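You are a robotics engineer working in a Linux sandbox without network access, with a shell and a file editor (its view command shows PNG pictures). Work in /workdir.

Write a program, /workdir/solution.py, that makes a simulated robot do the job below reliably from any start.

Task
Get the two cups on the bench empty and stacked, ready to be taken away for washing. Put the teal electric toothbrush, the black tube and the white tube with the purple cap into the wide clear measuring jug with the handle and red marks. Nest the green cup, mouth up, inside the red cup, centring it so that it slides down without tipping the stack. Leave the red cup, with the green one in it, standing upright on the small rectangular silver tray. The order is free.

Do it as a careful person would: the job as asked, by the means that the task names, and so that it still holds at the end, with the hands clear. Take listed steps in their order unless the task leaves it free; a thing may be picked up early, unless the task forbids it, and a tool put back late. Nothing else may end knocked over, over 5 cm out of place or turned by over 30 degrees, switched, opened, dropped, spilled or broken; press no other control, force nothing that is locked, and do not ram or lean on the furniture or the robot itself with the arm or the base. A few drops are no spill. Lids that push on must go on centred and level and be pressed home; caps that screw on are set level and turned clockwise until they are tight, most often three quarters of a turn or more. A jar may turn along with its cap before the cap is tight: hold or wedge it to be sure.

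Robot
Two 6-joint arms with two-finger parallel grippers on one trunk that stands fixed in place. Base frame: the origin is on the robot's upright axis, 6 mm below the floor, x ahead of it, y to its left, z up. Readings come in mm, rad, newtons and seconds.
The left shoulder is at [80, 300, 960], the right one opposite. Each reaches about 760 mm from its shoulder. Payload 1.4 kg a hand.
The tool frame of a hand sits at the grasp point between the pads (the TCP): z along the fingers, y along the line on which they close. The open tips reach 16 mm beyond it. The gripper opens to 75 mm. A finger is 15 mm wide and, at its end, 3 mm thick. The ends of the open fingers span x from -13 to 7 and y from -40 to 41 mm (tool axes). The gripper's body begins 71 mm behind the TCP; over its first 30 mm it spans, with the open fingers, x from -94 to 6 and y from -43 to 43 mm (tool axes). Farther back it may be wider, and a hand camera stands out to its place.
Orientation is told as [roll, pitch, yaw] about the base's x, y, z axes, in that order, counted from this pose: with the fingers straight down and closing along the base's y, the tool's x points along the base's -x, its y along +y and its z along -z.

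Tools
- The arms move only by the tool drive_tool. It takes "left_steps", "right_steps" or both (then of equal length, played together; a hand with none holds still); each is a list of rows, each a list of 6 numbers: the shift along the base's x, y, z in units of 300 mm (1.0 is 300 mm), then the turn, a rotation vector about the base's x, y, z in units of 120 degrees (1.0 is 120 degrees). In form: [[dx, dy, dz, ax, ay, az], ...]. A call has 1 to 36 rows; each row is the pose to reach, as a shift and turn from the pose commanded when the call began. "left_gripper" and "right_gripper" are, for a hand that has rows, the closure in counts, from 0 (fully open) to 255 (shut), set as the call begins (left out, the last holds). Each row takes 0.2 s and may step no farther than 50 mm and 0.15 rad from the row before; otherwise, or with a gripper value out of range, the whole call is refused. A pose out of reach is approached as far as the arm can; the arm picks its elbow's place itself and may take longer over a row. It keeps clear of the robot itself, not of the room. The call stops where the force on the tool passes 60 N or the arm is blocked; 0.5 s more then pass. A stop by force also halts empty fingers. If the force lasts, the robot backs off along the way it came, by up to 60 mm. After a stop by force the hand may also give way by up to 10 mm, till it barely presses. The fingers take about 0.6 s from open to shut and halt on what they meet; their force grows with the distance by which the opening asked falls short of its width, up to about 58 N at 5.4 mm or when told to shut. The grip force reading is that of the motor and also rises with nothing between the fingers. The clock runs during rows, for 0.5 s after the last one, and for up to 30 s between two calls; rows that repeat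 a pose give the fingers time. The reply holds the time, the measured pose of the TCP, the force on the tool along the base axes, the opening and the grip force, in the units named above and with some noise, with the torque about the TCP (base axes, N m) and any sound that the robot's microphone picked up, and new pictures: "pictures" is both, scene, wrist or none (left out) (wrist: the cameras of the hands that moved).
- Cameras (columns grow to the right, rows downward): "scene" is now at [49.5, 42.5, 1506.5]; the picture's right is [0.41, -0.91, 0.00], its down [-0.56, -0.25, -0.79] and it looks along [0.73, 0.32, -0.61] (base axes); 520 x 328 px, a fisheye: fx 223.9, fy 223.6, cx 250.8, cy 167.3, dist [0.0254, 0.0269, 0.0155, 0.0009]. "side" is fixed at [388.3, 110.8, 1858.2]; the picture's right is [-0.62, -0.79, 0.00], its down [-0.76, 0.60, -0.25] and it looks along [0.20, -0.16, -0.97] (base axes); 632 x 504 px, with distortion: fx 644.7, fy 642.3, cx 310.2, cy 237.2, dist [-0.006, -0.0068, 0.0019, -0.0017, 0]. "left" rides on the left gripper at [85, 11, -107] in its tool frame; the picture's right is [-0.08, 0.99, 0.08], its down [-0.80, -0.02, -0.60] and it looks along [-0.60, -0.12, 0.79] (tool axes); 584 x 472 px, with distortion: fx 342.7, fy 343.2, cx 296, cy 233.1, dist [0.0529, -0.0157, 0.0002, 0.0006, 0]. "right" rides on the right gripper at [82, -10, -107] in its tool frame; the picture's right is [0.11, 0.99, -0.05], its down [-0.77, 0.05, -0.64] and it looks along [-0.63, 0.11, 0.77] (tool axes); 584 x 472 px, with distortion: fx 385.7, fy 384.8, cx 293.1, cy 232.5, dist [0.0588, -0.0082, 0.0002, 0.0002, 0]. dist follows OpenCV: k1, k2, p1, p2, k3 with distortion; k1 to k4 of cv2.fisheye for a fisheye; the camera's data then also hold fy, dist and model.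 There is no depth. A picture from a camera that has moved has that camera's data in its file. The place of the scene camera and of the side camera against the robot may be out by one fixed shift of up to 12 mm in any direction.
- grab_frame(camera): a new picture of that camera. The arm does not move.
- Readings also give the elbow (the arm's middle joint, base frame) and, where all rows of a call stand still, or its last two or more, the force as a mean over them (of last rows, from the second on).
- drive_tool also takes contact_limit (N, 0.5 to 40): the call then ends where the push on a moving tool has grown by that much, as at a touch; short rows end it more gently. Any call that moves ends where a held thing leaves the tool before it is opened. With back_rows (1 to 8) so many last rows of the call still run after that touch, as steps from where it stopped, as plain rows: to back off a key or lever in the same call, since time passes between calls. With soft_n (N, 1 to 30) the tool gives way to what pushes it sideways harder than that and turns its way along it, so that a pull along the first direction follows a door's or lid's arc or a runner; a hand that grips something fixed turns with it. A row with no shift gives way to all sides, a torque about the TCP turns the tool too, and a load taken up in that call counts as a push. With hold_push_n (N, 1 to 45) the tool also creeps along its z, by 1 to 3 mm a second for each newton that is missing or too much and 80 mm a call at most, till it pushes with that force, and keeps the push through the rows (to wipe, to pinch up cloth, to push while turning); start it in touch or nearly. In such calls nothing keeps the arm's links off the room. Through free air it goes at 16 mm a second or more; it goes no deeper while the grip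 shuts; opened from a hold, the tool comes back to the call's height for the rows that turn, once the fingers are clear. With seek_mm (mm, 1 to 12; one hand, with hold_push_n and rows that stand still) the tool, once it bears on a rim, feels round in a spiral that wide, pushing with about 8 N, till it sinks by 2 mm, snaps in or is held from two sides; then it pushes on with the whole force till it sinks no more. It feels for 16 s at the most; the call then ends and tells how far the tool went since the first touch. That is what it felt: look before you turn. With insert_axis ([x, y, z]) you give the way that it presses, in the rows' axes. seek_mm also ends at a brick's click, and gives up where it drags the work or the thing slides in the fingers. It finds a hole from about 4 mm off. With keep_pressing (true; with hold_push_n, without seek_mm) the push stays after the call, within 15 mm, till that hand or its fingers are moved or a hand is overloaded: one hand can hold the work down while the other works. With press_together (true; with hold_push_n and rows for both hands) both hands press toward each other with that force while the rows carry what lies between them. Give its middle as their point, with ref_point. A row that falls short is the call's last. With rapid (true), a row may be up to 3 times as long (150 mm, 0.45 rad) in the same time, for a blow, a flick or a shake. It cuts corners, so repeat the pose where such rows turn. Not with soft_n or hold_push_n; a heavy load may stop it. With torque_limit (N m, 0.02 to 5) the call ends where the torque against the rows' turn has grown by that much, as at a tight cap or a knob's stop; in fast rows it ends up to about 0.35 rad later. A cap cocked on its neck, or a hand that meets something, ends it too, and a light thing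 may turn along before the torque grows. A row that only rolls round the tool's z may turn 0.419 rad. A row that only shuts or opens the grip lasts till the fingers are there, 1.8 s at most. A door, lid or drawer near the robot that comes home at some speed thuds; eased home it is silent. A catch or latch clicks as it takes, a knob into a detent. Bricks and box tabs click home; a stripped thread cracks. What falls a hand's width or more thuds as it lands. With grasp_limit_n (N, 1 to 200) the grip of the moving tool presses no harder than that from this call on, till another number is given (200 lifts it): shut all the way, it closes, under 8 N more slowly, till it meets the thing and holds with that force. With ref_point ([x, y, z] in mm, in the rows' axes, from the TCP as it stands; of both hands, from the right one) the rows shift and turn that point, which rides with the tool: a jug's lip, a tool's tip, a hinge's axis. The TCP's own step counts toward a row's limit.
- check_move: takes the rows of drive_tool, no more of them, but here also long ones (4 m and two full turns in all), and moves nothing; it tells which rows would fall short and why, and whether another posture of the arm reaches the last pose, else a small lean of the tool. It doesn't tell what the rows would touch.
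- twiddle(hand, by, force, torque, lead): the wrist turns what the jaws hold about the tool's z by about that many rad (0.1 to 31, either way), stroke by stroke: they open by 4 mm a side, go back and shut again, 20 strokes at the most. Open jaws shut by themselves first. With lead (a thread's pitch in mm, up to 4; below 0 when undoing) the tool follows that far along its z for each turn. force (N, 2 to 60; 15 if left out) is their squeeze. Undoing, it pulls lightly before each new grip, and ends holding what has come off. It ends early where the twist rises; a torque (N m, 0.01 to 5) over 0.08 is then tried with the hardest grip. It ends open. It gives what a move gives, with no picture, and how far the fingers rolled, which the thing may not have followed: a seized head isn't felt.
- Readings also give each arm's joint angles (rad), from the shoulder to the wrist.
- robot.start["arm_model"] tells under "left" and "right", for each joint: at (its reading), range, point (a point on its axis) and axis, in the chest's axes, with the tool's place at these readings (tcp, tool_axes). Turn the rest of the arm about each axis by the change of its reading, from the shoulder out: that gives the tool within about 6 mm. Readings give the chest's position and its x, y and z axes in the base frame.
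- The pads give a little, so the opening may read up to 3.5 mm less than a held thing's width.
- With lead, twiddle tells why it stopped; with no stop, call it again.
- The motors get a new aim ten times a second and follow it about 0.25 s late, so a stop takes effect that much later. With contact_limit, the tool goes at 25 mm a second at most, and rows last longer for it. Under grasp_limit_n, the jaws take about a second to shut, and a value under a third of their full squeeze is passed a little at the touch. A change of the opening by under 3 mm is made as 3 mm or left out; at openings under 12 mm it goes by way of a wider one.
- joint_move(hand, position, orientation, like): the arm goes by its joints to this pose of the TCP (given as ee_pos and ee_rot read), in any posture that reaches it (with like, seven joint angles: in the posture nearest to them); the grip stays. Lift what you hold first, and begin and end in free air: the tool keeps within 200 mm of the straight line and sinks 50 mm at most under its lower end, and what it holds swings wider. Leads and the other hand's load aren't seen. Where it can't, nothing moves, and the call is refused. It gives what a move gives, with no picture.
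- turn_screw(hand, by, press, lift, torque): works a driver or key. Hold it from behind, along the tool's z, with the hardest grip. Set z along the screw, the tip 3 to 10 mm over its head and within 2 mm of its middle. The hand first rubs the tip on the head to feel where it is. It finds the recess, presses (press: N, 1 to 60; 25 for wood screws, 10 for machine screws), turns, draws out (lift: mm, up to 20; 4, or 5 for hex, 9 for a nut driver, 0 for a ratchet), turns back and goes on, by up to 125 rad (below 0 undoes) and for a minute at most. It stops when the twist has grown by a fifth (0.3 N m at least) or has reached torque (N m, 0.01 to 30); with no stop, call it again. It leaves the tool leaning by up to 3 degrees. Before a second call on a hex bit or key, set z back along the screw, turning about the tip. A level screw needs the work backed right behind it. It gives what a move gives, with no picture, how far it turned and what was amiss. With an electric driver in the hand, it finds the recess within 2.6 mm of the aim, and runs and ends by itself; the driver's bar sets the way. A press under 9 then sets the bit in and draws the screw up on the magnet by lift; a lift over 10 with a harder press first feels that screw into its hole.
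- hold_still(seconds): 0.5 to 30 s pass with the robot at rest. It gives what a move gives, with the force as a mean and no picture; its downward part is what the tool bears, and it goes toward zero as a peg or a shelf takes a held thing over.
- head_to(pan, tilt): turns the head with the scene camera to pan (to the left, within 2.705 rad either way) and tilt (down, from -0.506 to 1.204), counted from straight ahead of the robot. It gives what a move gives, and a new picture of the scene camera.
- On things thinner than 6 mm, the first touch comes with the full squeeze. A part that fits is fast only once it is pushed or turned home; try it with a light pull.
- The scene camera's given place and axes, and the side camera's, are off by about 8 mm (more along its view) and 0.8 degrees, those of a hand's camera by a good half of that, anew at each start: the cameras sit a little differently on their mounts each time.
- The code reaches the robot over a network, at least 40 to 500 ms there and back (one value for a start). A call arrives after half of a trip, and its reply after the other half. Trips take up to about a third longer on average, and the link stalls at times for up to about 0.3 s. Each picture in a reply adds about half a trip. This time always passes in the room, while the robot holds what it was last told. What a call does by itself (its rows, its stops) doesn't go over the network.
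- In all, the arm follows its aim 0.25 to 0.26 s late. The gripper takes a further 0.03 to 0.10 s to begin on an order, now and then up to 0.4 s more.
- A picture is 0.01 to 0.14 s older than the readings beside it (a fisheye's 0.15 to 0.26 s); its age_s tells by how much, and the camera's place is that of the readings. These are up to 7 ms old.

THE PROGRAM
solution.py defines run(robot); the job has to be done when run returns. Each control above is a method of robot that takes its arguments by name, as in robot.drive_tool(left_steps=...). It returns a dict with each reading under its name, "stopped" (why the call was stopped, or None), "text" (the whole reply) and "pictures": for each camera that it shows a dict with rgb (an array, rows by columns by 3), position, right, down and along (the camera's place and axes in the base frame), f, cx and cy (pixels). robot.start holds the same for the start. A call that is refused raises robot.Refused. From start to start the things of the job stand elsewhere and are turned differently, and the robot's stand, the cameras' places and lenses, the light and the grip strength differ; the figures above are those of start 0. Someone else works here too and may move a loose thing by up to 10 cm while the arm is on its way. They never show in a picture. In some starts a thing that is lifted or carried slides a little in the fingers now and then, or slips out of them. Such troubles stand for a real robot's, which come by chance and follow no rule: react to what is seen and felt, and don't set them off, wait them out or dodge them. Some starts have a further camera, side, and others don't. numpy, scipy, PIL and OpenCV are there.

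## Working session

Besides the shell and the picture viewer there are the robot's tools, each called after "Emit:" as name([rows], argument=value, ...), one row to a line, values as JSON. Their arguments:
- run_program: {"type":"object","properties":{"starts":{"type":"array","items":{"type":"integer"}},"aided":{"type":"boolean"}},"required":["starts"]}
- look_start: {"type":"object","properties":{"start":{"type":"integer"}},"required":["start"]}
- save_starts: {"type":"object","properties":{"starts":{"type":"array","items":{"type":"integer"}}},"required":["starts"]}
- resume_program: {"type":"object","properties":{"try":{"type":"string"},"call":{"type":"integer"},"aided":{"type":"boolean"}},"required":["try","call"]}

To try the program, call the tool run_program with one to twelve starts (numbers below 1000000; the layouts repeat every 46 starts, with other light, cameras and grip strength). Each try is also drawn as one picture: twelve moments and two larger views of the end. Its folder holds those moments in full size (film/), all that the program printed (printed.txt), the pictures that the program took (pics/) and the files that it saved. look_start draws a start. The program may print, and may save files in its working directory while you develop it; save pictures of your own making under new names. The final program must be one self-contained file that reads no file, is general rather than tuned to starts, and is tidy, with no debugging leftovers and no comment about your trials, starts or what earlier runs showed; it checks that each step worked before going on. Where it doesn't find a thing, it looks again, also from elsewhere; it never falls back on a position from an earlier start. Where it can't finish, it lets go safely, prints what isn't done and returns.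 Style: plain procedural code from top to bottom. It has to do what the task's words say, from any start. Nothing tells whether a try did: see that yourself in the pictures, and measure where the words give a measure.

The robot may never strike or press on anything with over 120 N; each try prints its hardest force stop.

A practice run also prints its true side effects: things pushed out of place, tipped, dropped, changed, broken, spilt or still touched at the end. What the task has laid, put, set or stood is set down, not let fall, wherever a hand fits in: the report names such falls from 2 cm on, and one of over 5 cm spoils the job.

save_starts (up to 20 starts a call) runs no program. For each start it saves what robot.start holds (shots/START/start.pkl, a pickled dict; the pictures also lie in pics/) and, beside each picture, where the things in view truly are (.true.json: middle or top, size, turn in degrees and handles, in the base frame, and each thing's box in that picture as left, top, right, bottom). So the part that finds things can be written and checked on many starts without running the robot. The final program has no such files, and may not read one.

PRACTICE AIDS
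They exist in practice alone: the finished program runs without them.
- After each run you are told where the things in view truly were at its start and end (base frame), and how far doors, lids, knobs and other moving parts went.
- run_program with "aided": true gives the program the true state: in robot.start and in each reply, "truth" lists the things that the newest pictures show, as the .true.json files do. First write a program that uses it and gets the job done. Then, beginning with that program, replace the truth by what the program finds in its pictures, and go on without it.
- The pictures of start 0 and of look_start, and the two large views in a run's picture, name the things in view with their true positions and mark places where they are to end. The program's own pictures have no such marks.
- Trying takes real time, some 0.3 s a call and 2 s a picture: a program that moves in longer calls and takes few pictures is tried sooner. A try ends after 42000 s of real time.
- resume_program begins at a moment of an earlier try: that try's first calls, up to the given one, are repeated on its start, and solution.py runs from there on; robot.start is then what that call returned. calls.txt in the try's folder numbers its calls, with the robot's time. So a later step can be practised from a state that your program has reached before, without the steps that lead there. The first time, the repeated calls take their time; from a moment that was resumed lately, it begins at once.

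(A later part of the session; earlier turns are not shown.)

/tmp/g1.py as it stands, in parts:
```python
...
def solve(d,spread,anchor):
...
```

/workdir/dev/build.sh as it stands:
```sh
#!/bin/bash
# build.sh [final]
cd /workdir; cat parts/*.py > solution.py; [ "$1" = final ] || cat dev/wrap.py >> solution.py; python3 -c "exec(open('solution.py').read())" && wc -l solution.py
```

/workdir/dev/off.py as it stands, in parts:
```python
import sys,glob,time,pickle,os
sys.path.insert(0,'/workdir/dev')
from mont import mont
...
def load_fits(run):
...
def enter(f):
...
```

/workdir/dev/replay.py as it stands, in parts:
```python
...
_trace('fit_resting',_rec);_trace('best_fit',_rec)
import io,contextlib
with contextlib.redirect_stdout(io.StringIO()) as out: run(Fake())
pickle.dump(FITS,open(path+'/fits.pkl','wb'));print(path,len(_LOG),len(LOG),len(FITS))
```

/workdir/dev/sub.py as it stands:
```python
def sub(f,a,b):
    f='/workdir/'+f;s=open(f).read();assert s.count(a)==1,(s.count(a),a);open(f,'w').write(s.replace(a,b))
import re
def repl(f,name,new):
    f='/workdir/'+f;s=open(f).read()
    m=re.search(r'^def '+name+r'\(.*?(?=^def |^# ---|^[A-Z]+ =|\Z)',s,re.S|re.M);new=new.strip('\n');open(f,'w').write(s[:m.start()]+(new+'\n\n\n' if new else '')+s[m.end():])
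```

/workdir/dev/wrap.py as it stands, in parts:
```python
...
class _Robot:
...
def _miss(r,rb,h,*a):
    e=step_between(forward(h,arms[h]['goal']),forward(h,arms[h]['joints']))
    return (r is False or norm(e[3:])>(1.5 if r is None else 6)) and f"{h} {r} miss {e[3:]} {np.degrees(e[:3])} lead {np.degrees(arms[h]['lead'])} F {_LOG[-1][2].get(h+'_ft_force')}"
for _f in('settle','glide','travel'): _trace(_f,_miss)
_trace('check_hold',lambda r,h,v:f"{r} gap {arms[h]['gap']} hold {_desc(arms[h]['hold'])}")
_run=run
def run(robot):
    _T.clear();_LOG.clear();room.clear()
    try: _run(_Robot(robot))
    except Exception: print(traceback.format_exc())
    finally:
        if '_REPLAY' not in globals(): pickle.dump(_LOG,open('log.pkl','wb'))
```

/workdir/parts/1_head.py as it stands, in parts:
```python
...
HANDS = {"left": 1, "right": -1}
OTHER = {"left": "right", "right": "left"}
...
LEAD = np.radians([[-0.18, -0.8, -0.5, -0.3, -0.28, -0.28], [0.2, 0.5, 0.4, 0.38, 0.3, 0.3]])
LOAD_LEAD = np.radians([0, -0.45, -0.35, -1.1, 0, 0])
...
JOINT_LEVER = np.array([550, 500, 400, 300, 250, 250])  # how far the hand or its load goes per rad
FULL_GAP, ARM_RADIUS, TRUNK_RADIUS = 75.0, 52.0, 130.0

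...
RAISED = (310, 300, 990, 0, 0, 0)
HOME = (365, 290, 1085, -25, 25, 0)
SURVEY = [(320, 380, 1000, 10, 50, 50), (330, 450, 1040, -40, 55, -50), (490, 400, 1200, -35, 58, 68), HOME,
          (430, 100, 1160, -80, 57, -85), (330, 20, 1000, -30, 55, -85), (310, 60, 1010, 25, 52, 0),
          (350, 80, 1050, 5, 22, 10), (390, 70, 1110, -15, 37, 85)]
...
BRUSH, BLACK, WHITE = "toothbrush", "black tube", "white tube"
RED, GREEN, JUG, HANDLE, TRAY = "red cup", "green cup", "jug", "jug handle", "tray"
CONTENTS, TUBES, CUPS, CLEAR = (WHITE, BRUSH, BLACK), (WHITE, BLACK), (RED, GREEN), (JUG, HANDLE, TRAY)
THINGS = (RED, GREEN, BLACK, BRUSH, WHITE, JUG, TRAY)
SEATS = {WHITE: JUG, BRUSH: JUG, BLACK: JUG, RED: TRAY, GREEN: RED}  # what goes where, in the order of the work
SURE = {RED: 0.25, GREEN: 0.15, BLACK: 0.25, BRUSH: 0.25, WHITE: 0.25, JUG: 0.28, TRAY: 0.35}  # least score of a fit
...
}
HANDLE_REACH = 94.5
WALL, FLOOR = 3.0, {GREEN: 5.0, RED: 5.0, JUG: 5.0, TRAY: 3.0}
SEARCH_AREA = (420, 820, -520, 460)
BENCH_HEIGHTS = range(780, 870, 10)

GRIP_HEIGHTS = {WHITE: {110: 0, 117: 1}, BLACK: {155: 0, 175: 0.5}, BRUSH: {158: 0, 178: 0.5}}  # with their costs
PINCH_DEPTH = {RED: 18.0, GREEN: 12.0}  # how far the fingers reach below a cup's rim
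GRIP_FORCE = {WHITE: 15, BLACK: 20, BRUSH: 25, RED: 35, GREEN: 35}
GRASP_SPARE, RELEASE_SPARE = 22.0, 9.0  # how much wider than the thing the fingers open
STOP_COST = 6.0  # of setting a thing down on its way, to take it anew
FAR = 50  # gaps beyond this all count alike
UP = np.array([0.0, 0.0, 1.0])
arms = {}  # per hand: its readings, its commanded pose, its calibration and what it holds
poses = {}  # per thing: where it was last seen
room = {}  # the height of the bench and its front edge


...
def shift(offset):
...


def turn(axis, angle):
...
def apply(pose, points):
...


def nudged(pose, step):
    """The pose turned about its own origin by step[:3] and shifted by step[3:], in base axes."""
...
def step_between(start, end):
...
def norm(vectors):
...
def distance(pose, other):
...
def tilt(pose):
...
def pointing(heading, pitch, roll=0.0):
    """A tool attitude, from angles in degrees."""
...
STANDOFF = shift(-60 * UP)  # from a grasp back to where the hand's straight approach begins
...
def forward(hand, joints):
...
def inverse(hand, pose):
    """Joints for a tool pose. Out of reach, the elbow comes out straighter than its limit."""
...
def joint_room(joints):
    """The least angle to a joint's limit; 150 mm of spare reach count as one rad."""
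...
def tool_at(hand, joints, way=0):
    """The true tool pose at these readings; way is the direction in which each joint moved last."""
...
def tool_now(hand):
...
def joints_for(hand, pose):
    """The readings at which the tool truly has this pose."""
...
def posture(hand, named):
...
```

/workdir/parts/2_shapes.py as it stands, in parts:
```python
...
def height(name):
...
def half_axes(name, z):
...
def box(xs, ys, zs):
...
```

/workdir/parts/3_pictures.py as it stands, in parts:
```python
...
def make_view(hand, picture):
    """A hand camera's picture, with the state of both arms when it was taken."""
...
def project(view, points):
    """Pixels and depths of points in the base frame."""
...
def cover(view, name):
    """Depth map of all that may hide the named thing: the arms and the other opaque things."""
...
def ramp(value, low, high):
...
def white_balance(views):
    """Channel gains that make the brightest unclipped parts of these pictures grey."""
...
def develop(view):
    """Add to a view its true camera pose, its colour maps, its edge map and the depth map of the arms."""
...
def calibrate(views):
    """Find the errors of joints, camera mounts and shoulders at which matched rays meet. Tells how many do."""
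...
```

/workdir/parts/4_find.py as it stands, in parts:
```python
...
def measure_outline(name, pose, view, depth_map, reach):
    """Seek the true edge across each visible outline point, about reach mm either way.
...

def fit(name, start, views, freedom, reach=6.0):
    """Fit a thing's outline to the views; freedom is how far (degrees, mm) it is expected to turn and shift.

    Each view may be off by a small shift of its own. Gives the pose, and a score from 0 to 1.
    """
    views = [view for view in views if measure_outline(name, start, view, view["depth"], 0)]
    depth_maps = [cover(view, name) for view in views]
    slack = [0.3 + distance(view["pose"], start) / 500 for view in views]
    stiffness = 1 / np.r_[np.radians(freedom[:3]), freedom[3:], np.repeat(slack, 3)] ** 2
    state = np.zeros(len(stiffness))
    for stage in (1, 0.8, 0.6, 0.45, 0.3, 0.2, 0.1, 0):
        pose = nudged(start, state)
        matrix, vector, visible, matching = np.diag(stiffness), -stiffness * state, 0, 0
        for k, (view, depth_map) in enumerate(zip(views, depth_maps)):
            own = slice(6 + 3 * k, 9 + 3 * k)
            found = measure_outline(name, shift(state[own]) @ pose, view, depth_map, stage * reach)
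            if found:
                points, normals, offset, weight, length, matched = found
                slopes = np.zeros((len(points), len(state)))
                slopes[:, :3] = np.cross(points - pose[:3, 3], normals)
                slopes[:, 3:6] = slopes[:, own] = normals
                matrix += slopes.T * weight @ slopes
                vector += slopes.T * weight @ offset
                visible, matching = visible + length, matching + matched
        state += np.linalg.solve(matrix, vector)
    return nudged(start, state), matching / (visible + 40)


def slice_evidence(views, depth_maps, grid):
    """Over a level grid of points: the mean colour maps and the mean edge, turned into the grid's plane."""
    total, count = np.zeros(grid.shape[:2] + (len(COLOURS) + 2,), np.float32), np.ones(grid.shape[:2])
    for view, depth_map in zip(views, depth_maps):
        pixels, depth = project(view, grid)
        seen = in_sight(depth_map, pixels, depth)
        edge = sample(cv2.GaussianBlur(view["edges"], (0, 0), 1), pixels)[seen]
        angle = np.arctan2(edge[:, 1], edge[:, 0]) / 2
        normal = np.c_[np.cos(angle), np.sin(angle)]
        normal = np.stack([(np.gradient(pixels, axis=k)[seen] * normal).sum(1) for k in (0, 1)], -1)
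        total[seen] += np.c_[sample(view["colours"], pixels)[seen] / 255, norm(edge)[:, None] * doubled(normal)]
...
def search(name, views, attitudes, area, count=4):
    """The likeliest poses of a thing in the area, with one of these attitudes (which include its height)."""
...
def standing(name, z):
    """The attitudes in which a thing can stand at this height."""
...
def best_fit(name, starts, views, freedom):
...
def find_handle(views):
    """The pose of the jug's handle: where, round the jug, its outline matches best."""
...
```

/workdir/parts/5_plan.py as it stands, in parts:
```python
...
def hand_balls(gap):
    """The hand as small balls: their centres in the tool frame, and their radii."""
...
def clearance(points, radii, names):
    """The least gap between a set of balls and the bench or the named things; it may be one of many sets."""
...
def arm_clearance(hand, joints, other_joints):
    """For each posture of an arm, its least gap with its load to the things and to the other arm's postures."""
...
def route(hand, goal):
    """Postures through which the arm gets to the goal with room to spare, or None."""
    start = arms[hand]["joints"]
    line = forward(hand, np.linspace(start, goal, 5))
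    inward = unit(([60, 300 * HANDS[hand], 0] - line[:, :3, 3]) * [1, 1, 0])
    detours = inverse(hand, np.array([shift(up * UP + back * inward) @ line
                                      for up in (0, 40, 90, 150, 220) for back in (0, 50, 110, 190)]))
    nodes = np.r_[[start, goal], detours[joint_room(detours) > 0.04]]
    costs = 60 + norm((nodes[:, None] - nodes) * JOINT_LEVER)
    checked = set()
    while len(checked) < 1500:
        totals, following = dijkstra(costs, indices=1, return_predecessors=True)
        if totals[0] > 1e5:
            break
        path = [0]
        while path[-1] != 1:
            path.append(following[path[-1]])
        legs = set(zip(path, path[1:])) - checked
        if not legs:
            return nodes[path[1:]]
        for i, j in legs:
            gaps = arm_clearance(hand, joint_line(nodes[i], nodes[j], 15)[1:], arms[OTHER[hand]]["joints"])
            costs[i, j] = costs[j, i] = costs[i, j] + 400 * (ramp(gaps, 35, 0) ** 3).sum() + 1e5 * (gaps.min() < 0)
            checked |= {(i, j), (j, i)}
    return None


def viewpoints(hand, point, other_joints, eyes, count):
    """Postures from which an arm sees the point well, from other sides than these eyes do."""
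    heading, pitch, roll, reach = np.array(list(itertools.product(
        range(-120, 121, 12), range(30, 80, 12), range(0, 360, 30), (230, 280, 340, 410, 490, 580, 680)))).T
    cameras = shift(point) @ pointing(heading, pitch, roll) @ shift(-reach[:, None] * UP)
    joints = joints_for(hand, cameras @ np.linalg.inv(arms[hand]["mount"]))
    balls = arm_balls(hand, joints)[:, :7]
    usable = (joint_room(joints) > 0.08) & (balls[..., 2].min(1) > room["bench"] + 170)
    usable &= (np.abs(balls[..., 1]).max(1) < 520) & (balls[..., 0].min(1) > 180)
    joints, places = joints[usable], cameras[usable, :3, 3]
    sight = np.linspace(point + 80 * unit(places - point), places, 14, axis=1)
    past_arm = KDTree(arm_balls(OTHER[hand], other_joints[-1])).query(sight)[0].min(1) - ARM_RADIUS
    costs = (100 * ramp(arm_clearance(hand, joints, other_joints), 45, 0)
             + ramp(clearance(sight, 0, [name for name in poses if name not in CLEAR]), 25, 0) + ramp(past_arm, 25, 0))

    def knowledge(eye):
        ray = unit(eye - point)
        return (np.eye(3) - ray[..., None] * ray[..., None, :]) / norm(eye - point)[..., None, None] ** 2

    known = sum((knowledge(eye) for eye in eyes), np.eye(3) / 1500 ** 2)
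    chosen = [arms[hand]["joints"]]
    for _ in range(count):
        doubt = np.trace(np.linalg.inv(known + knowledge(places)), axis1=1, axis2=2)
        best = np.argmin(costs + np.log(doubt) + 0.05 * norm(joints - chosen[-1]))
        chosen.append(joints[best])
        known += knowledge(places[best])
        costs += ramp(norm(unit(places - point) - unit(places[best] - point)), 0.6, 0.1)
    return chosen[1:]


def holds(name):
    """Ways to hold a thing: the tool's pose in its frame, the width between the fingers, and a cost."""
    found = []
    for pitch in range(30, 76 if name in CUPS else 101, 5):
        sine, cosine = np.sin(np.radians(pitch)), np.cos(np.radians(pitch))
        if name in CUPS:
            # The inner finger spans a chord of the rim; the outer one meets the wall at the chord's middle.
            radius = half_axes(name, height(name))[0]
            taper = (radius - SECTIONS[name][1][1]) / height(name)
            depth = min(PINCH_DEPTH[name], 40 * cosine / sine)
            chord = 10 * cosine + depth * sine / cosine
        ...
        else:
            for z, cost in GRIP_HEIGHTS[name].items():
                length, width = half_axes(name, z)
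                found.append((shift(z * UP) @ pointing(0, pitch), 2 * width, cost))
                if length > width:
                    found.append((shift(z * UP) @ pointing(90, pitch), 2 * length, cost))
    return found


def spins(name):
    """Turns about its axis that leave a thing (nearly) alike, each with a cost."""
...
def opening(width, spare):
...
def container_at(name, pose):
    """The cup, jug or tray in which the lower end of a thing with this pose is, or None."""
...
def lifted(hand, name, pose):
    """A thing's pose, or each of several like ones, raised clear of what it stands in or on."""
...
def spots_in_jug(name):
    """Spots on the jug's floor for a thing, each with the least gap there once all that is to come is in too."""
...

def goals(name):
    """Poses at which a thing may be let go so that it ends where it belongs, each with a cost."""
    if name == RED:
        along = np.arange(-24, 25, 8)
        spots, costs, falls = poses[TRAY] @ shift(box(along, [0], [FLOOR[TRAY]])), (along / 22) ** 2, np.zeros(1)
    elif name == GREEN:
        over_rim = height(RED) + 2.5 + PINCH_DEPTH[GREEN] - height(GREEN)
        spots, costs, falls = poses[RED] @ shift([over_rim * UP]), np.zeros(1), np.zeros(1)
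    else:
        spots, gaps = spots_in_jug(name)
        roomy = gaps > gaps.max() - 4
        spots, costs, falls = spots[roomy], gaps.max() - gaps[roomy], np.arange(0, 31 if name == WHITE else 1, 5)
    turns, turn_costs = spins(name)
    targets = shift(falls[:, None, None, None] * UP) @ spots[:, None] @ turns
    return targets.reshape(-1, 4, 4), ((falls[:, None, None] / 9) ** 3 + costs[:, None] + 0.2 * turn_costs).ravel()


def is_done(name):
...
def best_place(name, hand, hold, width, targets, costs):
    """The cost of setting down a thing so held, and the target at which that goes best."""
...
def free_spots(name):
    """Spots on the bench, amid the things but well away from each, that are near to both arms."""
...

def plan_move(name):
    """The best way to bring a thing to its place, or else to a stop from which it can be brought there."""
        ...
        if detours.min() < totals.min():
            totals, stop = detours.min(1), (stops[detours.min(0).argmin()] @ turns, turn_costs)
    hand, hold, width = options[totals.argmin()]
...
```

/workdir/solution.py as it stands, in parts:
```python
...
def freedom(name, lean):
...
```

View /tmp/a.png

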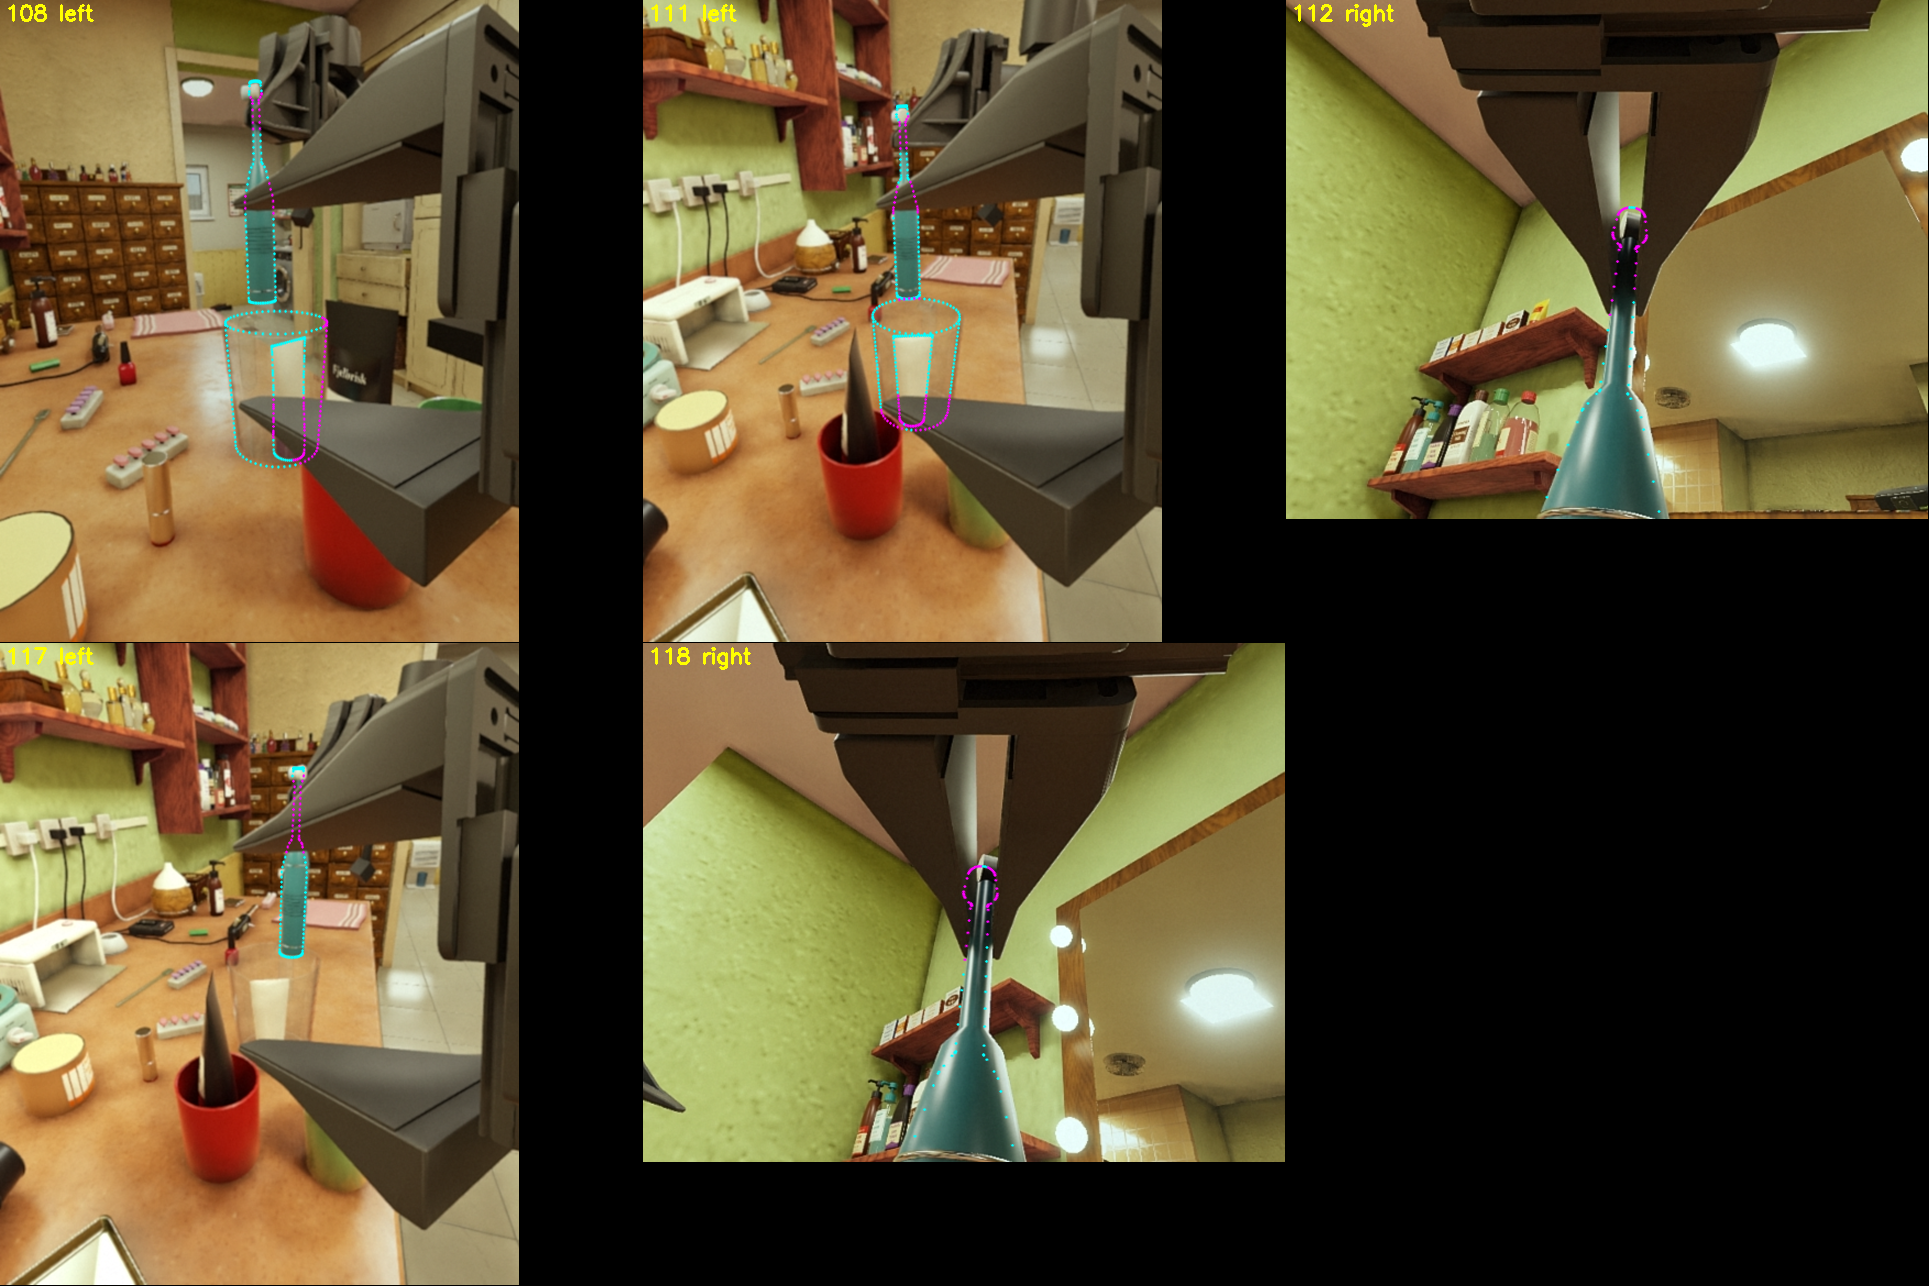

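```bash
cd /workdir && python3 - <<'E'
import sys;sys.path.insert(0,'dev')
from sub import *
sub('parts/1_head.py','''BRUSH: {158: 0, 178: 0.5}}''','''BRUSH: {153: 0, 163: 0, 178: 0}}''')
sub('parts/1_head.py','''room = {}  # the height of the bench and its front edge
''','''unsure = set()  # the things that have to be sought anew
room = {}  # the height of the bench


class Trouble(Exception):
    """A step did not work."""
''')
# ---- fit with modes
repl('parts/4_find.py','fit','''
def fit(name, start, views, freedom, reach=6.0):
    """Fit a thing's outline to the views. Each row of freedom is a step that it may well have taken from the start.

    Each view may be off by a small shift of its own. Gives the pose, and a score from 0 to 1.
    """
    views = [view for view in views if measure_outline(name, start, view, view["depth"], 0)]
    depth_maps = [cover(view, name) for view in views]
    count = len(freedom)
    state = np.zeros(count + 3 * len(views))
    for stage in (1, 0.8, 0.6, 0.45, 0.3, 0.2, 0.1, 0):
        pose = nudged(start, state[:count] @ freedom)
        matrix, vector, visible, matching = np.eye(len(state)), -state, 0, 0
        for k, (view, depth_map) in enumerate(zip(views, depth_maps)):
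            own, slack = slice(count + 3 * k, count + 3 * k + 3), 0.3 + distance(view["pose"], start) / 400
            found = measure_outline(name, shift(slack * state[own]) @ pose, view, depth_map, stage * reach)
            if found:
                points, normals, offset, weight, length, matched = found
                slopes = np.zeros((len(points), len(state)))
                slopes[:, :count] = np.c_[np.cross(points - pose[:3, 3], normals), normals] @ freedom.T
                slopes[:, own] = slack * normals
                matrix += slopes.T * weight @ slopes
                vector += slopes.T * weight @ offset
                visible, matching = visible + length, matching + matched
        state += np.linalg.solve(matrix, vector)
    return nudged(start, state[:count] @ freedom), matching / (visible + 40)


def resting_freedom(name, slide, lean=0.0, rise=1.5):
    """The freedom of a thing that is not held, from mm and degrees."""
    return np.diag([*np.radians([lean, lean, 2 * slide * (name in (*TUBES, TRAY))]), slide, slide, rise])


def held_freedom(pose, tool):
    """The freedom of a thing between the fingers: above all, it may swing about their pads and slide down."""
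    turns = np.r_[np.radians([[2], [8], [2]]) * tool[:3, :3].T, [0.08 * pose[:3, 2]]]
    return np.r_[np.c_[turns, np.cross(turns, pose[:3, 3] - tool[:3, 3])], np.diag([0, 0, 0, 2, 2, 5])[3:]]
''')
sub('parts/5_plan.py','''    cameras = shift(point) @ pointing(heading, pitch, roll) @ shift(-reach[:, None] * UP)
''','''    cameras = shift(point) @ pointing(heading, pitch, roll) @ shift(-reach[:, None] * UP) @ turn("x", -PAST_FINGERS)
''')
sub('parts/1_head.py','''FULL_GAP, ARM_RADIUS''','''PAST_FINGERS = 0.22  # how far off a hand camera's axis its view is clear of the fingers
FULL_GAP, ARM_RADIUS''')
sub('parts/5_plan.py','''                length, width = half_axes(name, z)
                found.append((shift(z * UP) @ pointing(0''','''                length, width = half_axes(name, z)
                if name == BRUSH and (BRUSH_HEAD - z) * (sine - cosine) < 22:
                    cost += 5  # the fingers would touch its head
                found.append((shift(z * UP) @ pointing(0''')
sub('parts/1_head.py','HANDLE_REACH = 94.5','HANDLE_REACH, BRUSH_HEAD = 94.5, 193.0')
sub('parts/5_plan.py','''    checked = set()
    while''','''    least = min(arm_clearance(hand, start[None], arms[OTHER[hand]]["joints"])[0] - 2, 0)
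    checked = set()
    while''')
sub('parts/5_plan.py','''            costs[i, j] = costs[j, i] = costs[i, j] + 400 * (ramp(gaps, 35, 0) ** 3).sum() + 1e5 * (gaps.min() < 0)
''','''            blocked = gaps.min() < (least if i == 0 else 0)
            costs[i, j] = costs[j, i] = costs[i, j] + 400 * (ramp(gaps, 35, 0) ** 3).sum() + 1e5 * blocked
''')
repl('parts/5_plan.py','goals','''
def goals(name):
    """Poses at which a thing may be let go so that it ends where it belongs, each with a cost."""
    if name == RED:
        along = np.arange(-24, 25, 8)
        spots, costs = poses[TRAY] @ shift(box(along, [0], [FLOOR[TRAY]])), (along / 22) ** 2
    elif name == GREEN:
        spots, costs = poses[RED] @ shift([FLOOR[RED] * UP]), np.zeros(1)
    else:
        spots, gaps = spots_in_jug(name)
        roomy = gaps > gaps.max() - 4
        spots, costs = spots[roomy], gaps.max() - gaps[roomy]
    falls = np.array(FALLS.get(name, [0]))[:, None, None]
    turns, turn_costs = spins(name)
    targets = shift(falls[..., None] * UP) @ spots[:, None] @ turns
    return targets.reshape(-1, 4, 4), ((falls / 9) ** 3 + costs[:, None] + 0.2 * turn_costs).ravel()
''')
sub('parts/1_head.py','STOP_COST =','''FALLS = {WHITE: range(0, 31, 5), GREEN: range(12, 36, 2)}  # what may be left to slide where the fingers don't fit in
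STOP_COST =''')
E
cat > parts/6_move.py <<'E'
# ---------------------------------------------------------------- moving

def read(reply):
    for hand, arm in arms.items():
        told = shift(reply[f"{hand}_ee_pos"])
        told[:3, :3] = Rotation.from_euler("xyz", reply[f"{hand}_ee_rot"]).as_matrix() * [-1, 1, -1]
        arm["joints"], arm["gap"] = inverse(hand, told), reply[f"{hand}_finger_gap"]
        if arm["held"]:
            poses[arm["held"]] = tool_now(hand) @ np.linalg.inv(arm["hold"])


def unload(hand):
    """Note that a hand's thing has left it, and now rests on what was below it."""
    name = arms[hand]["held"]
    arms[hand].update(held=None, lead=LEAD)
    poses[name][2, 3] = room["bench"]
    seat = container_at(name, poses[name])
    if seat:
        poses[name][2, 3] = poses[seat][2, 3] + FLOOR[seat]


def drive(robot, hand, path, **options):
    """Send an arm through these joint readings, one to a row, and check that it got through with its load."""
    arm = arms[hand]
    for first in range(0, len(path), 36):
        rows, began = [], arm["aim"]
        for joints in path[first:first + 36]:
            for state in ("way", "push"):
                arm[state] = np.clip(arm[state] + (joints - arm["goal"]) / 0.003, -1, 1)
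            lead = ((1 - arm["push"]) * arm["lead"][0] + (1 + arm["push"]) * arm["lead"][1]) / 2
            arm["goal"], arm["aim"] = joints, forward(hand, joints + lead)
            step = step_between(began, arm["aim"])
            rows.append(np.r_[step[3:] / 300, np.degrees(step[:3]) / 120].tolist())
        reply = robot.drive_tool(**{f"{hand}_steps": rows}, **options)
        read(reply)
        stopped = reply["stopped"] or ("out of reach" if "out of reach" in reply["text"] else "")
        if stopped:
            arm.update(goal=arm["joints"], aim=forward(hand, arm["joints"]))
        for holder in HANDS:
            name = arms[holder]["held"]
            if name and (arms[holder]["gap"] < EMPTY_GAP or "left the tool" in stopped):
                unload(holder)
                unsure.add(name)
                raise Trouble(f"the {name} slipped out of the fingers")
        if stopped:
            raise Trouble(f"the {hand} arm: {stopped}")


def eased(start, end, speed):
    """Shares of the way between two postures, one to a row, with a soft start and end; speed is in mm a row."""
    count = 3 + int(1.6 * norm((end - start) * JOINT_LEVER) / speed)
    return (1 - np.cos(np.linspace(0, np.pi, count)[1:, None])) / 2


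def swing(robot, hand, postures):
    """Go by the joints through these postures."""
    corners = [arms[hand]["goal"], *postures]
    speed = 24 if arms[hand]["held"] else 27
    path = [start + (end - start) * eased(start, end, speed) for start, end in zip(corners, corners[1:])]
    drive(robot, hand, [*np.concatenate(path), corners[-1], corners[-1]])


def travel(robot, hand, goal):
    """Go to a posture round whatever is in the way."""
    postures = route(hand, goal)
    if postures is None:
        raise Trouble(f"the {hand} arm finds no free way")
    swing(robot, hand, postures)


def settle(robot, hand, tolerance=1.2):
    """Correct the command until the soft joints have got to their goal. Tells by how far they still miss it."""
    arm = arms[hand]
    point = np.linalg.inv(arm["hold"]) if arm["held"] else np.eye(4)
    for tries in itertools.count():
        off = distance(forward(hand, arm["goal"]) @ point, forward(hand, arm["joints"]) @ point)
        if off < tolerance + 0.2 * tries or tries == 6:
            return off
        miss = np.clip(arm["goal"] - arm["joints"], -0.01, 0.01)
        arm["lead"] = arm["lead"] + 0.6 * miss * [ramp(-arm["push"], -2, 1), ramp(arm["push"], -2, 1)]
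        arm["push"] = np.where(np.abs(miss) * JOINT_LEVER > 0.7, np.sign(miss), arm["push"] / 2)
        drive(robot, hand, [arm["goal"]] * 3)


def straight_path(hand, tool, speed=14):
    start = tool_at(hand, arms[hand]["goal"])
    shares = eased(arms[hand]["goal"], joints_for(hand, tool), speed)
    return joints_for(hand, np.array([nudged(start, step) for step in shares * step_between(start, tool)]))


def glide(robot, hand, tool, speed=14):
    """Take the tool to this pose along a straight line."""
    path = straight_path(hand, tool, speed)
    if joint_room(path).min() < -0.02:
        raise Trouble(f"the {hand} arm can't reach")
    drive(robot, hand, [*path, path[-1], path[-1]])


def set_fingers(robot, hand, gap, force=200):
    if abs(gap - arms[hand]["gap"]) > 2:
        counts = round(255 * (1 - gap / FULL_GAP))
        drive(robot, hand, [arms[hand]["goal"]] * 7, grasp_limit_n=force, **{f"{hand}_gripper": counts})


def draw_back(robot, hand):
    """Take an empty hand out of the tight place where it worked, and open it wide."""
    arm = arms[hand]
    tool = tool_now(hand)
    paths = [straight_path(hand, shift(up * UP) @ tool @ shift(-back * UP))
             for back, up in ((60, 0), (55, 20), (40, 40), (20, 55), (0, 60), (30, 0))]
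    paths = [path for path in paths if joint_room(path[2:]).min() > -0.02]
    if paths:
        gaps = [arm_clearance(hand, path, arms[OTHER[hand]]["joints"]) for path in paths]
        drive(robot, hand, paths[np.argmin([np.exp(-gap / 5).mean() for gap in gaps])])
    points, radii = hand_balls(FULL_GAP)
    if clearance(apply(tool_now(hand), points), radii, poses) < 6:
        travel(robot, hand, posture(hand, HOME))
    set_fingers(robot, hand, FULL_GAP)


E
cat > parts/7_act.py <<'E'
# ---------------------------------------------------------------- keeping track of the things

def snap(robot, hand):
    return make_view(hand, robot.grab_frame(camera=hand)["pictures"][hand])


def look(robot, hands=HANDS):
    return [develop(snap(robot, hand)) for hand in hands]


def middle(name):
    return (poses[name] @ [0, 0, height(name) / 2, 1])[:3]


def upright(name, pose):
    """The upright pose with the same middle."""
    foot = (pose @ [0, 0, height(name) / 2, 1])[:3] - height(name) / 2 * UP
    return shift(foot) @ turn("z", np.arctan2(pose[1, 0], pose[0, 0]))


def fit_resting(name, starts, views, slide):
    """Fit a thing that is not held. It is taken to stand upright unless leaning fits clearly better."""
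    if name in CLEAR:
        return best_fit(name, starts, views, resting_freedom(name, slide))
    pose, score = best_fit(name, starts, views, resting_freedom(name, slide, slide))
    if tilt(pose) < 15:
        plumb, plumb_score = best_fit(name, [upright(name, pose), upright(name, starts[0])], views,
                                      resting_freedom(name, slide))
        if plumb_score > 0.85 * score:
            return plumb, plumb_score
    return pose, score


def locate(name, views, area):
    """Seek a thing all over an area, however it may stand or lie."""
    attitudes = standing(name, room["bench"] + (5 if name in (BRUSH, BLACK) else 0))
    pose, score = fit_resting(name, search(name, views, attitudes, area), views, 6)
    if score > SURE[name]:
        poses[name] = pose
        unsure.discard(name)
        if name == JUG:
            poses[HANDLE] = find_handle(views)


def survey(robot):
    """Calibrate the arms from a round of pictures by each, and find the bench and the things in them."""
    for named in (RAISED, HOME):
        for hand in HANDS:
            swing(robot, hand, [posture(hand, named)])
    views = []
    for hand, arm in arms.items():
        for named in SURVEY:
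            swing(robot, hand, [posture(hand, named)])
            views.append(snap(robot, hand))
        swing(robot, hand, [posture(hand, HOME)])
        arm["gains"] = white_balance(views[-len(SURVEY):])
    calibrate(views)
    for view in views:
        develop(view)
        arms[view["hand"]]["mount"] = nudged(view["mount"], arms[view["hand"]]["errors"][6:12])
    starts = [search(RED, views[::2], standing(RED, z), SEARCH_AREA, 1)[0] for z in BENCH_HEIGHTS]
    room["bench"] = best_fit(RED, starts, views, resting_freedom(RED, 10, rise=10))[0][2, 3]
    unsure.update(THINGS)
    for name in THINGS:
        locate(name, views, SEARCH_AREA)


def watch(robot, hand, point, count, coming=(), eyes=()):
    """Bring one arm to view after view of a point, out of the way of the other arm's coming postures."""
    corners = [arms[OTHER[hand]]["joints"], *coming]
    other_joints = np.concatenate([np.linspace(a, b, 6) for a, b in zip(corners, corners[1:] + corners[-1:])])
    for joints in viewpoints(hand, point, other_joints, eyes, count + 3):
        postures = route(hand, joints) if count else None
        if postures is not None:
            swing(robot, hand, postures)
            count -= 1
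            yield


def find_again(robot, name):
    """Look for a thing round where it was and then everywhere, with ever more pictures."""
    point = middle(name) if name in poses else np.array([600, 0, room["bench"] + 50])
    views = look(robot)
    for area in (np.repeat(point[:2], 2) + [-130, 130, -130, 130], SEARCH_AREA):
        for hand in HANDS:
            if not arms[hand]["held"]:
                for _ in watch(robot, hand, point, 2, eyes=[view["pose"][:3, 3] for view in views]):
                    views += look(robot, [hand])
        check_things(views)
        for other in THINGS:
            if other in unsure:
                locate(other, views, area)
        if name not in unsure:
            return
    raise Trouble(f"the {name} can't be found")


def shown_length(name, views):
    """How much of a thing's outline these views show."""
    found = [measure_outline(name, poses[name], view, cover(view, name), 0) for view in views]
    return sum(one[4] for one in found if one)


def check_things(views, wanted=()):
    """Mark the things that are not where they were. The wanted ones must show, and their poses are brought up to date."""
    for name in THINGS:
        if name in unsure or name in [arm["held"] for arm in arms.values()]:
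            continue
        if name in wanted or shown_length(name, views) > 300:
            pose, score = fit_resting(name, [poses[name]], views, 2.5)
            if score < SURE[name] * (1 if name in wanted else 0.7):
                unsure.add(name)
            elif name in wanted:
                if name == JUG:
                    poses[HANDLE] = pose @ np.linalg.inv(poses[JUG]) @ poses[HANDLE]
                poses[name] = pose


def confirm(views, wanted=()):
    check_things(views, wanted)
    if unsure:
        raise Trouble("not where expected: " + ", ".join(sorted(unsure)))


def check_hold(hand, views):
    """Refit how the held thing sits in the hand."""
    arm = arms[hand]
    name, tool = arm["held"], tool_now(hand)
    for swings in ((0,), (0, -0.12, 0.12, -0.25, 0.25)):
        starts = [shift(-sunk * UP) @ tool @ turn("y", angle) @ np.linalg.inv(arm["hold"])
                  for angle in swings for sunk in (0, 10)[:len(swings)]]
        pose, score = best_fit(name, starts, views, held_freedom(poses[name], tool))
        if score > SURE[name]:
            poses[name], arm["hold"] = pose, np.linalg.inv(pose) @ tool
        if score > SURE[name] + 0.2:
            break


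# ---------------------------------------------------------------- the job

def arrive(robot, hand, tools, point, count):
    """Bring a hand to the first of these tool poses, and take pictures of the point with both hands."""
    postures = joints_for(hand, np.array(tools))
    views = []
    eye = (tools[0] @ arms[hand]["mount"])[:3, 3]
    for _ in watch(robot, OTHER[hand], point, count, [*postures, postures[0]], [eye]):
        if not views:
            confirm(look(robot, [OTHER[hand]]))
            travel(robot, hand, postures[0])
        views += look(robot, [OTHER[hand]])
    if not views:
        raise Trouble(f"the {OTHER[hand]} arm finds no place to watch from")
    return views + look(robot, [hand])


def pick_up(robot, name, plan):
    """Take hold of a thing and lift it clear."""
    hand, hold, width = plan["hand"], plan["hold"], plan["width"]
    arm = arms[hand]
    planned = poses[name] @ hold
    above = lifted(hand, name, poses[name]) @ hold
    set_fingers(robot, hand, opening(width, GRASP_SPARE))
    confirm(arrive(robot, hand, [planned @ STANDOFF, planned, above], (planned[:3, 3] + middle(name)) / 2, 2), [name])
    glide(robot, hand, poses[name] @ hold @ shift(-28 * UP))
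    settle(robot, hand, 2)
    confirm(look(robot), [name])
    glide(robot, hand, poses[name] @ hold, 10)
    if settle(robot, hand) > 6:
        unsure.add(name)
        raise Trouble(f"the {hand} hand can't get at the {name}")
    set_fingers(robot, hand, 0, GRIP_FORCE[name])
    if not max(width - 25, EMPTY_GAP) < arm["gap"] < width + 15:
        unsure.add(name)
        set_fingers(robot, hand, opening(max(width, arm["gap"]), RELEASE_SPARE))
        raise Trouble(f"the fingers missed the {name}")
    arm.update(held=name, hold=np.linalg.inv(poses[name]) @ tool_now(hand), stop=plan["stop"], lead=LEAD + LOAD_LEAD)
    glide(robot, hand, lifted(hand, name, poses[name]) @ hold)
    settle(robot, hand, 5)
    check_hold(hand, look(robot))


def choose_target(hand):
    """Where to let go of the held thing: at its planned stop or its place, or else at any free spot."""
    arm = arms[hand]
    name = arm["held"]
    for targets in (arm["stop"], goals(name), stops_at(name, shift(free_spots(name)))):
        if targets and len(targets[0]):
            cost, target = best_place(name, hand, arm["hold"], arm["gap"], *targets)
            if np.isfinite(cost):
                return target
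    raise Trouble(f"the {name} can't be set down")


def put_down(robot, hand):
    """Carry the held thing over its place, line it up there by sight, set it down and draw back."""
    arm = arms[hand]
    name = arm["held"]
    target = choose_target(hand)
    seat = container_at(name, target)
    hover = lifted(hand, name, target)
    views = arrive(robot, hand, [hover @ arm["hold"], target @ arm["hold"]], hover[:3, 3] - 20 * UP, 2)
    check_hold(hand, views)
    confirm(views, [seat] + [other for other in CONTENTS if seat == JUG and is_done(other)])
    planned, target = target, choose_target(hand)
    if distance(planned, target) > 60:
        return
    hover = lifted(hand, name, target)
    travel(robot, hand, joints_for(hand, hover @ arm["hold"]))
    for pose in (shift(-10 * UP) @ hover, nudged(hover, step_between(hover, target) / 3), shift(6 * UP) @ target):
        glide(robot, hand, pose @ arm["hold"])
        settle(robot, hand)
        views = look(robot)
        check_hold(hand, views)
        check_things(views)
        if distance(poses[name], pose) > 15 or seat in unsure:
            glide(robot, hand, hover @ arm["hold"])
            raise Trouble(f"the {name} doesn't go in")
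    glide(robot, hand, shift((0 if name in FALLS else -2) * UP) @ target @ arm["hold"], 5)
    unload(hand)
    set_fingers(robot, hand, opening(arm["gap"], RELEASE_SPARE))
    draw_back(robot, hand)
    confirm(look(robot), [name])


def work(robot):
    """Do the next step of the job. Tells whether nothing is left to do."""
    for hand, arm in arms.items():
        if not arm["held"] and arm["gap"] < FULL_GAP - 3:
            draw_back(robot, hand)
    for name in THINGS:
        if name in unsure:
            find_again(robot, name)
    for hand, arm in arms.items():
        if arm["held"]:
            put_down(robot, hand)
            return False
    to_do = [name for name in SEATS if not is_done(name)]
    if not to_do:
        return True
    plan = plan_move(to_do[0])
    if not np.isfinite(plan["cost"]):
        raise Trouble("no plan")
    pick_up(robot, to_do[0], plan)
    return False


def run(robot):
    for hand in HANDS:
        arms[hand] = {"errors": np.zeros(15), "way": np.zeros(6), "push": np.zeros(6), "lead": LEAD, "held": None}
    poses.clear()
    read(robot.start)
    for hand, arm in arms.items():
        arm.update(goal=arm["joints"], aim=forward(hand, arm["joints"]))
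    survey(robot)
    troubles = 0
    for _ in range(40):
        try:
            if work(robot):
                break
        except Trouble as trouble:
            print("TROUBLE", trouble)
            troubles += 1
            if troubles > 7:
                break
    for hand in HANDS:
        travel(robot, hand, posture(hand, HOME))
E
python3 - <<'E'
import sys;sys.path.insert(0,'/workdir/dev')
from sub import *
sub('parts/5_plan.py','''def plan_move(name):''','''def stops_at(name, spots):
    """Poses in which a thing may be stood at these spots, each with a cost."""
    turns, costs = spins(name)
    return (spots[:, None] @ turns).reshape(-1, 4, 4), np.tile(costs, len(spots))


def plan_move(name):''')
sub('parts/5_plan.py','(stops[detours.min(0).argmin()] @ turns, turn_costs)','stops_at(name, stops[[detours.min(0).argmin()]])')
s=open('/workdir/dev/wrap.py').read()
s=s.replace('''(r is False or norm(e[3:])>(1.5 if r is None else 6)) and f"{h} {r} miss {e[3:]} {np.degrees(e[:3])} lead {np.degrees(arms[h]['lead'])}''','''norm(e[3:])>(6 if r is None else 2) and f"{h} miss {e[3:]} {np.degrees(e[:3])} lead {np.degrees(arms[h]['lead']-LEAD).mean(0)}''')
s=s.replace('''f"{r} gap {arms[h]['gap']} hold''','''f"gap {arms[h]['gap']} hold''')
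s=s.replace('''    try: _run(_Robot(robot))
    except Exception: print(traceback.format_exc())
    finally:
        if '_REPLAY' not in globals(): pickle.dump(_LOG,open('log.pkl','wb'))''','''    import io,contextlib
    with contextlib.redirect_stdout(io.StringIO()) as out:
        try: _run(_Robot(robot))
        except Exception: print('CRASH',traceback.format_exc()[-700:].replace('\\n',' | '))
    if '_REPLAY' not in globals():
        pickle.dump(_LOG,open('log.pkl','wb'));open('trace.txt','w').write(out.getvalue())
        print('\\n'.join(l[:700] for l in out.getvalue().split('\\n') if l and not l[0].isdigit()))
    else: print(out.getvalue())''')
open('/workdir/dev/wrap.py','w').write(s)
E
cd /workdir; dev/build.sh; python3 dev/plan_test.py "range(3)"; python3 - <<'E'
exec(open('/workdir/dev/off.py').read())
F=load_fits('009_start0');V=enter(F[20]);v=V[0];h=v['hand'];p=np.array([600,0,900.])
for q in viewpoints(h,p,arms[OTHER[h]]['joints'][None],[],2):
    v['pose']=tool_at(h,q)@arms[h]['mount'];print(project(v,p),project(v,tool_at(h,q)[:3,3]))
E
```

```text
1374 solution.py
0 whi:R 9 w4 h-33p45 26/6 f10 | too:R 3 w7 h62p85 50/17 | bla:R 8 w56 h19p85 5/12 | red:L 5 w6 h-42p50 24/50 | gre:L 20 w5 h-48p55 50/3 f20 28s
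1 whi:R 9 w4 h53p45 12/6 f10 | too:R 3 w7 h37p80 50/16 | bla:L* 11 w54 h-22p70 16/33 | bla:R 3 w10 h30p70 50/12 | red:L 4 w6 h-21p50 30/50 | gre:L 18 w4 h-7p40 50/3 f20 38s
2 whi:R 9 w47 h58p45 30/4 f5 | too:R 3 w7 h10p80 50/17 | bla:R 8 w56 h-5p85 5/15 | red:L 5 w6 h-50p50 28/50 | gre:L 19 w4 h-50p45 50/3 f20 28s
(array([296. , 156.1]), np.float64(273.2280952389738)) (array([301.2, 249.8]), np.float64(135.35048710565903))
(array([296. , 156.2]), np.float64(224.50291167495894)) (array([301.2, 249.8]), np.float64(135.350487105659))
```

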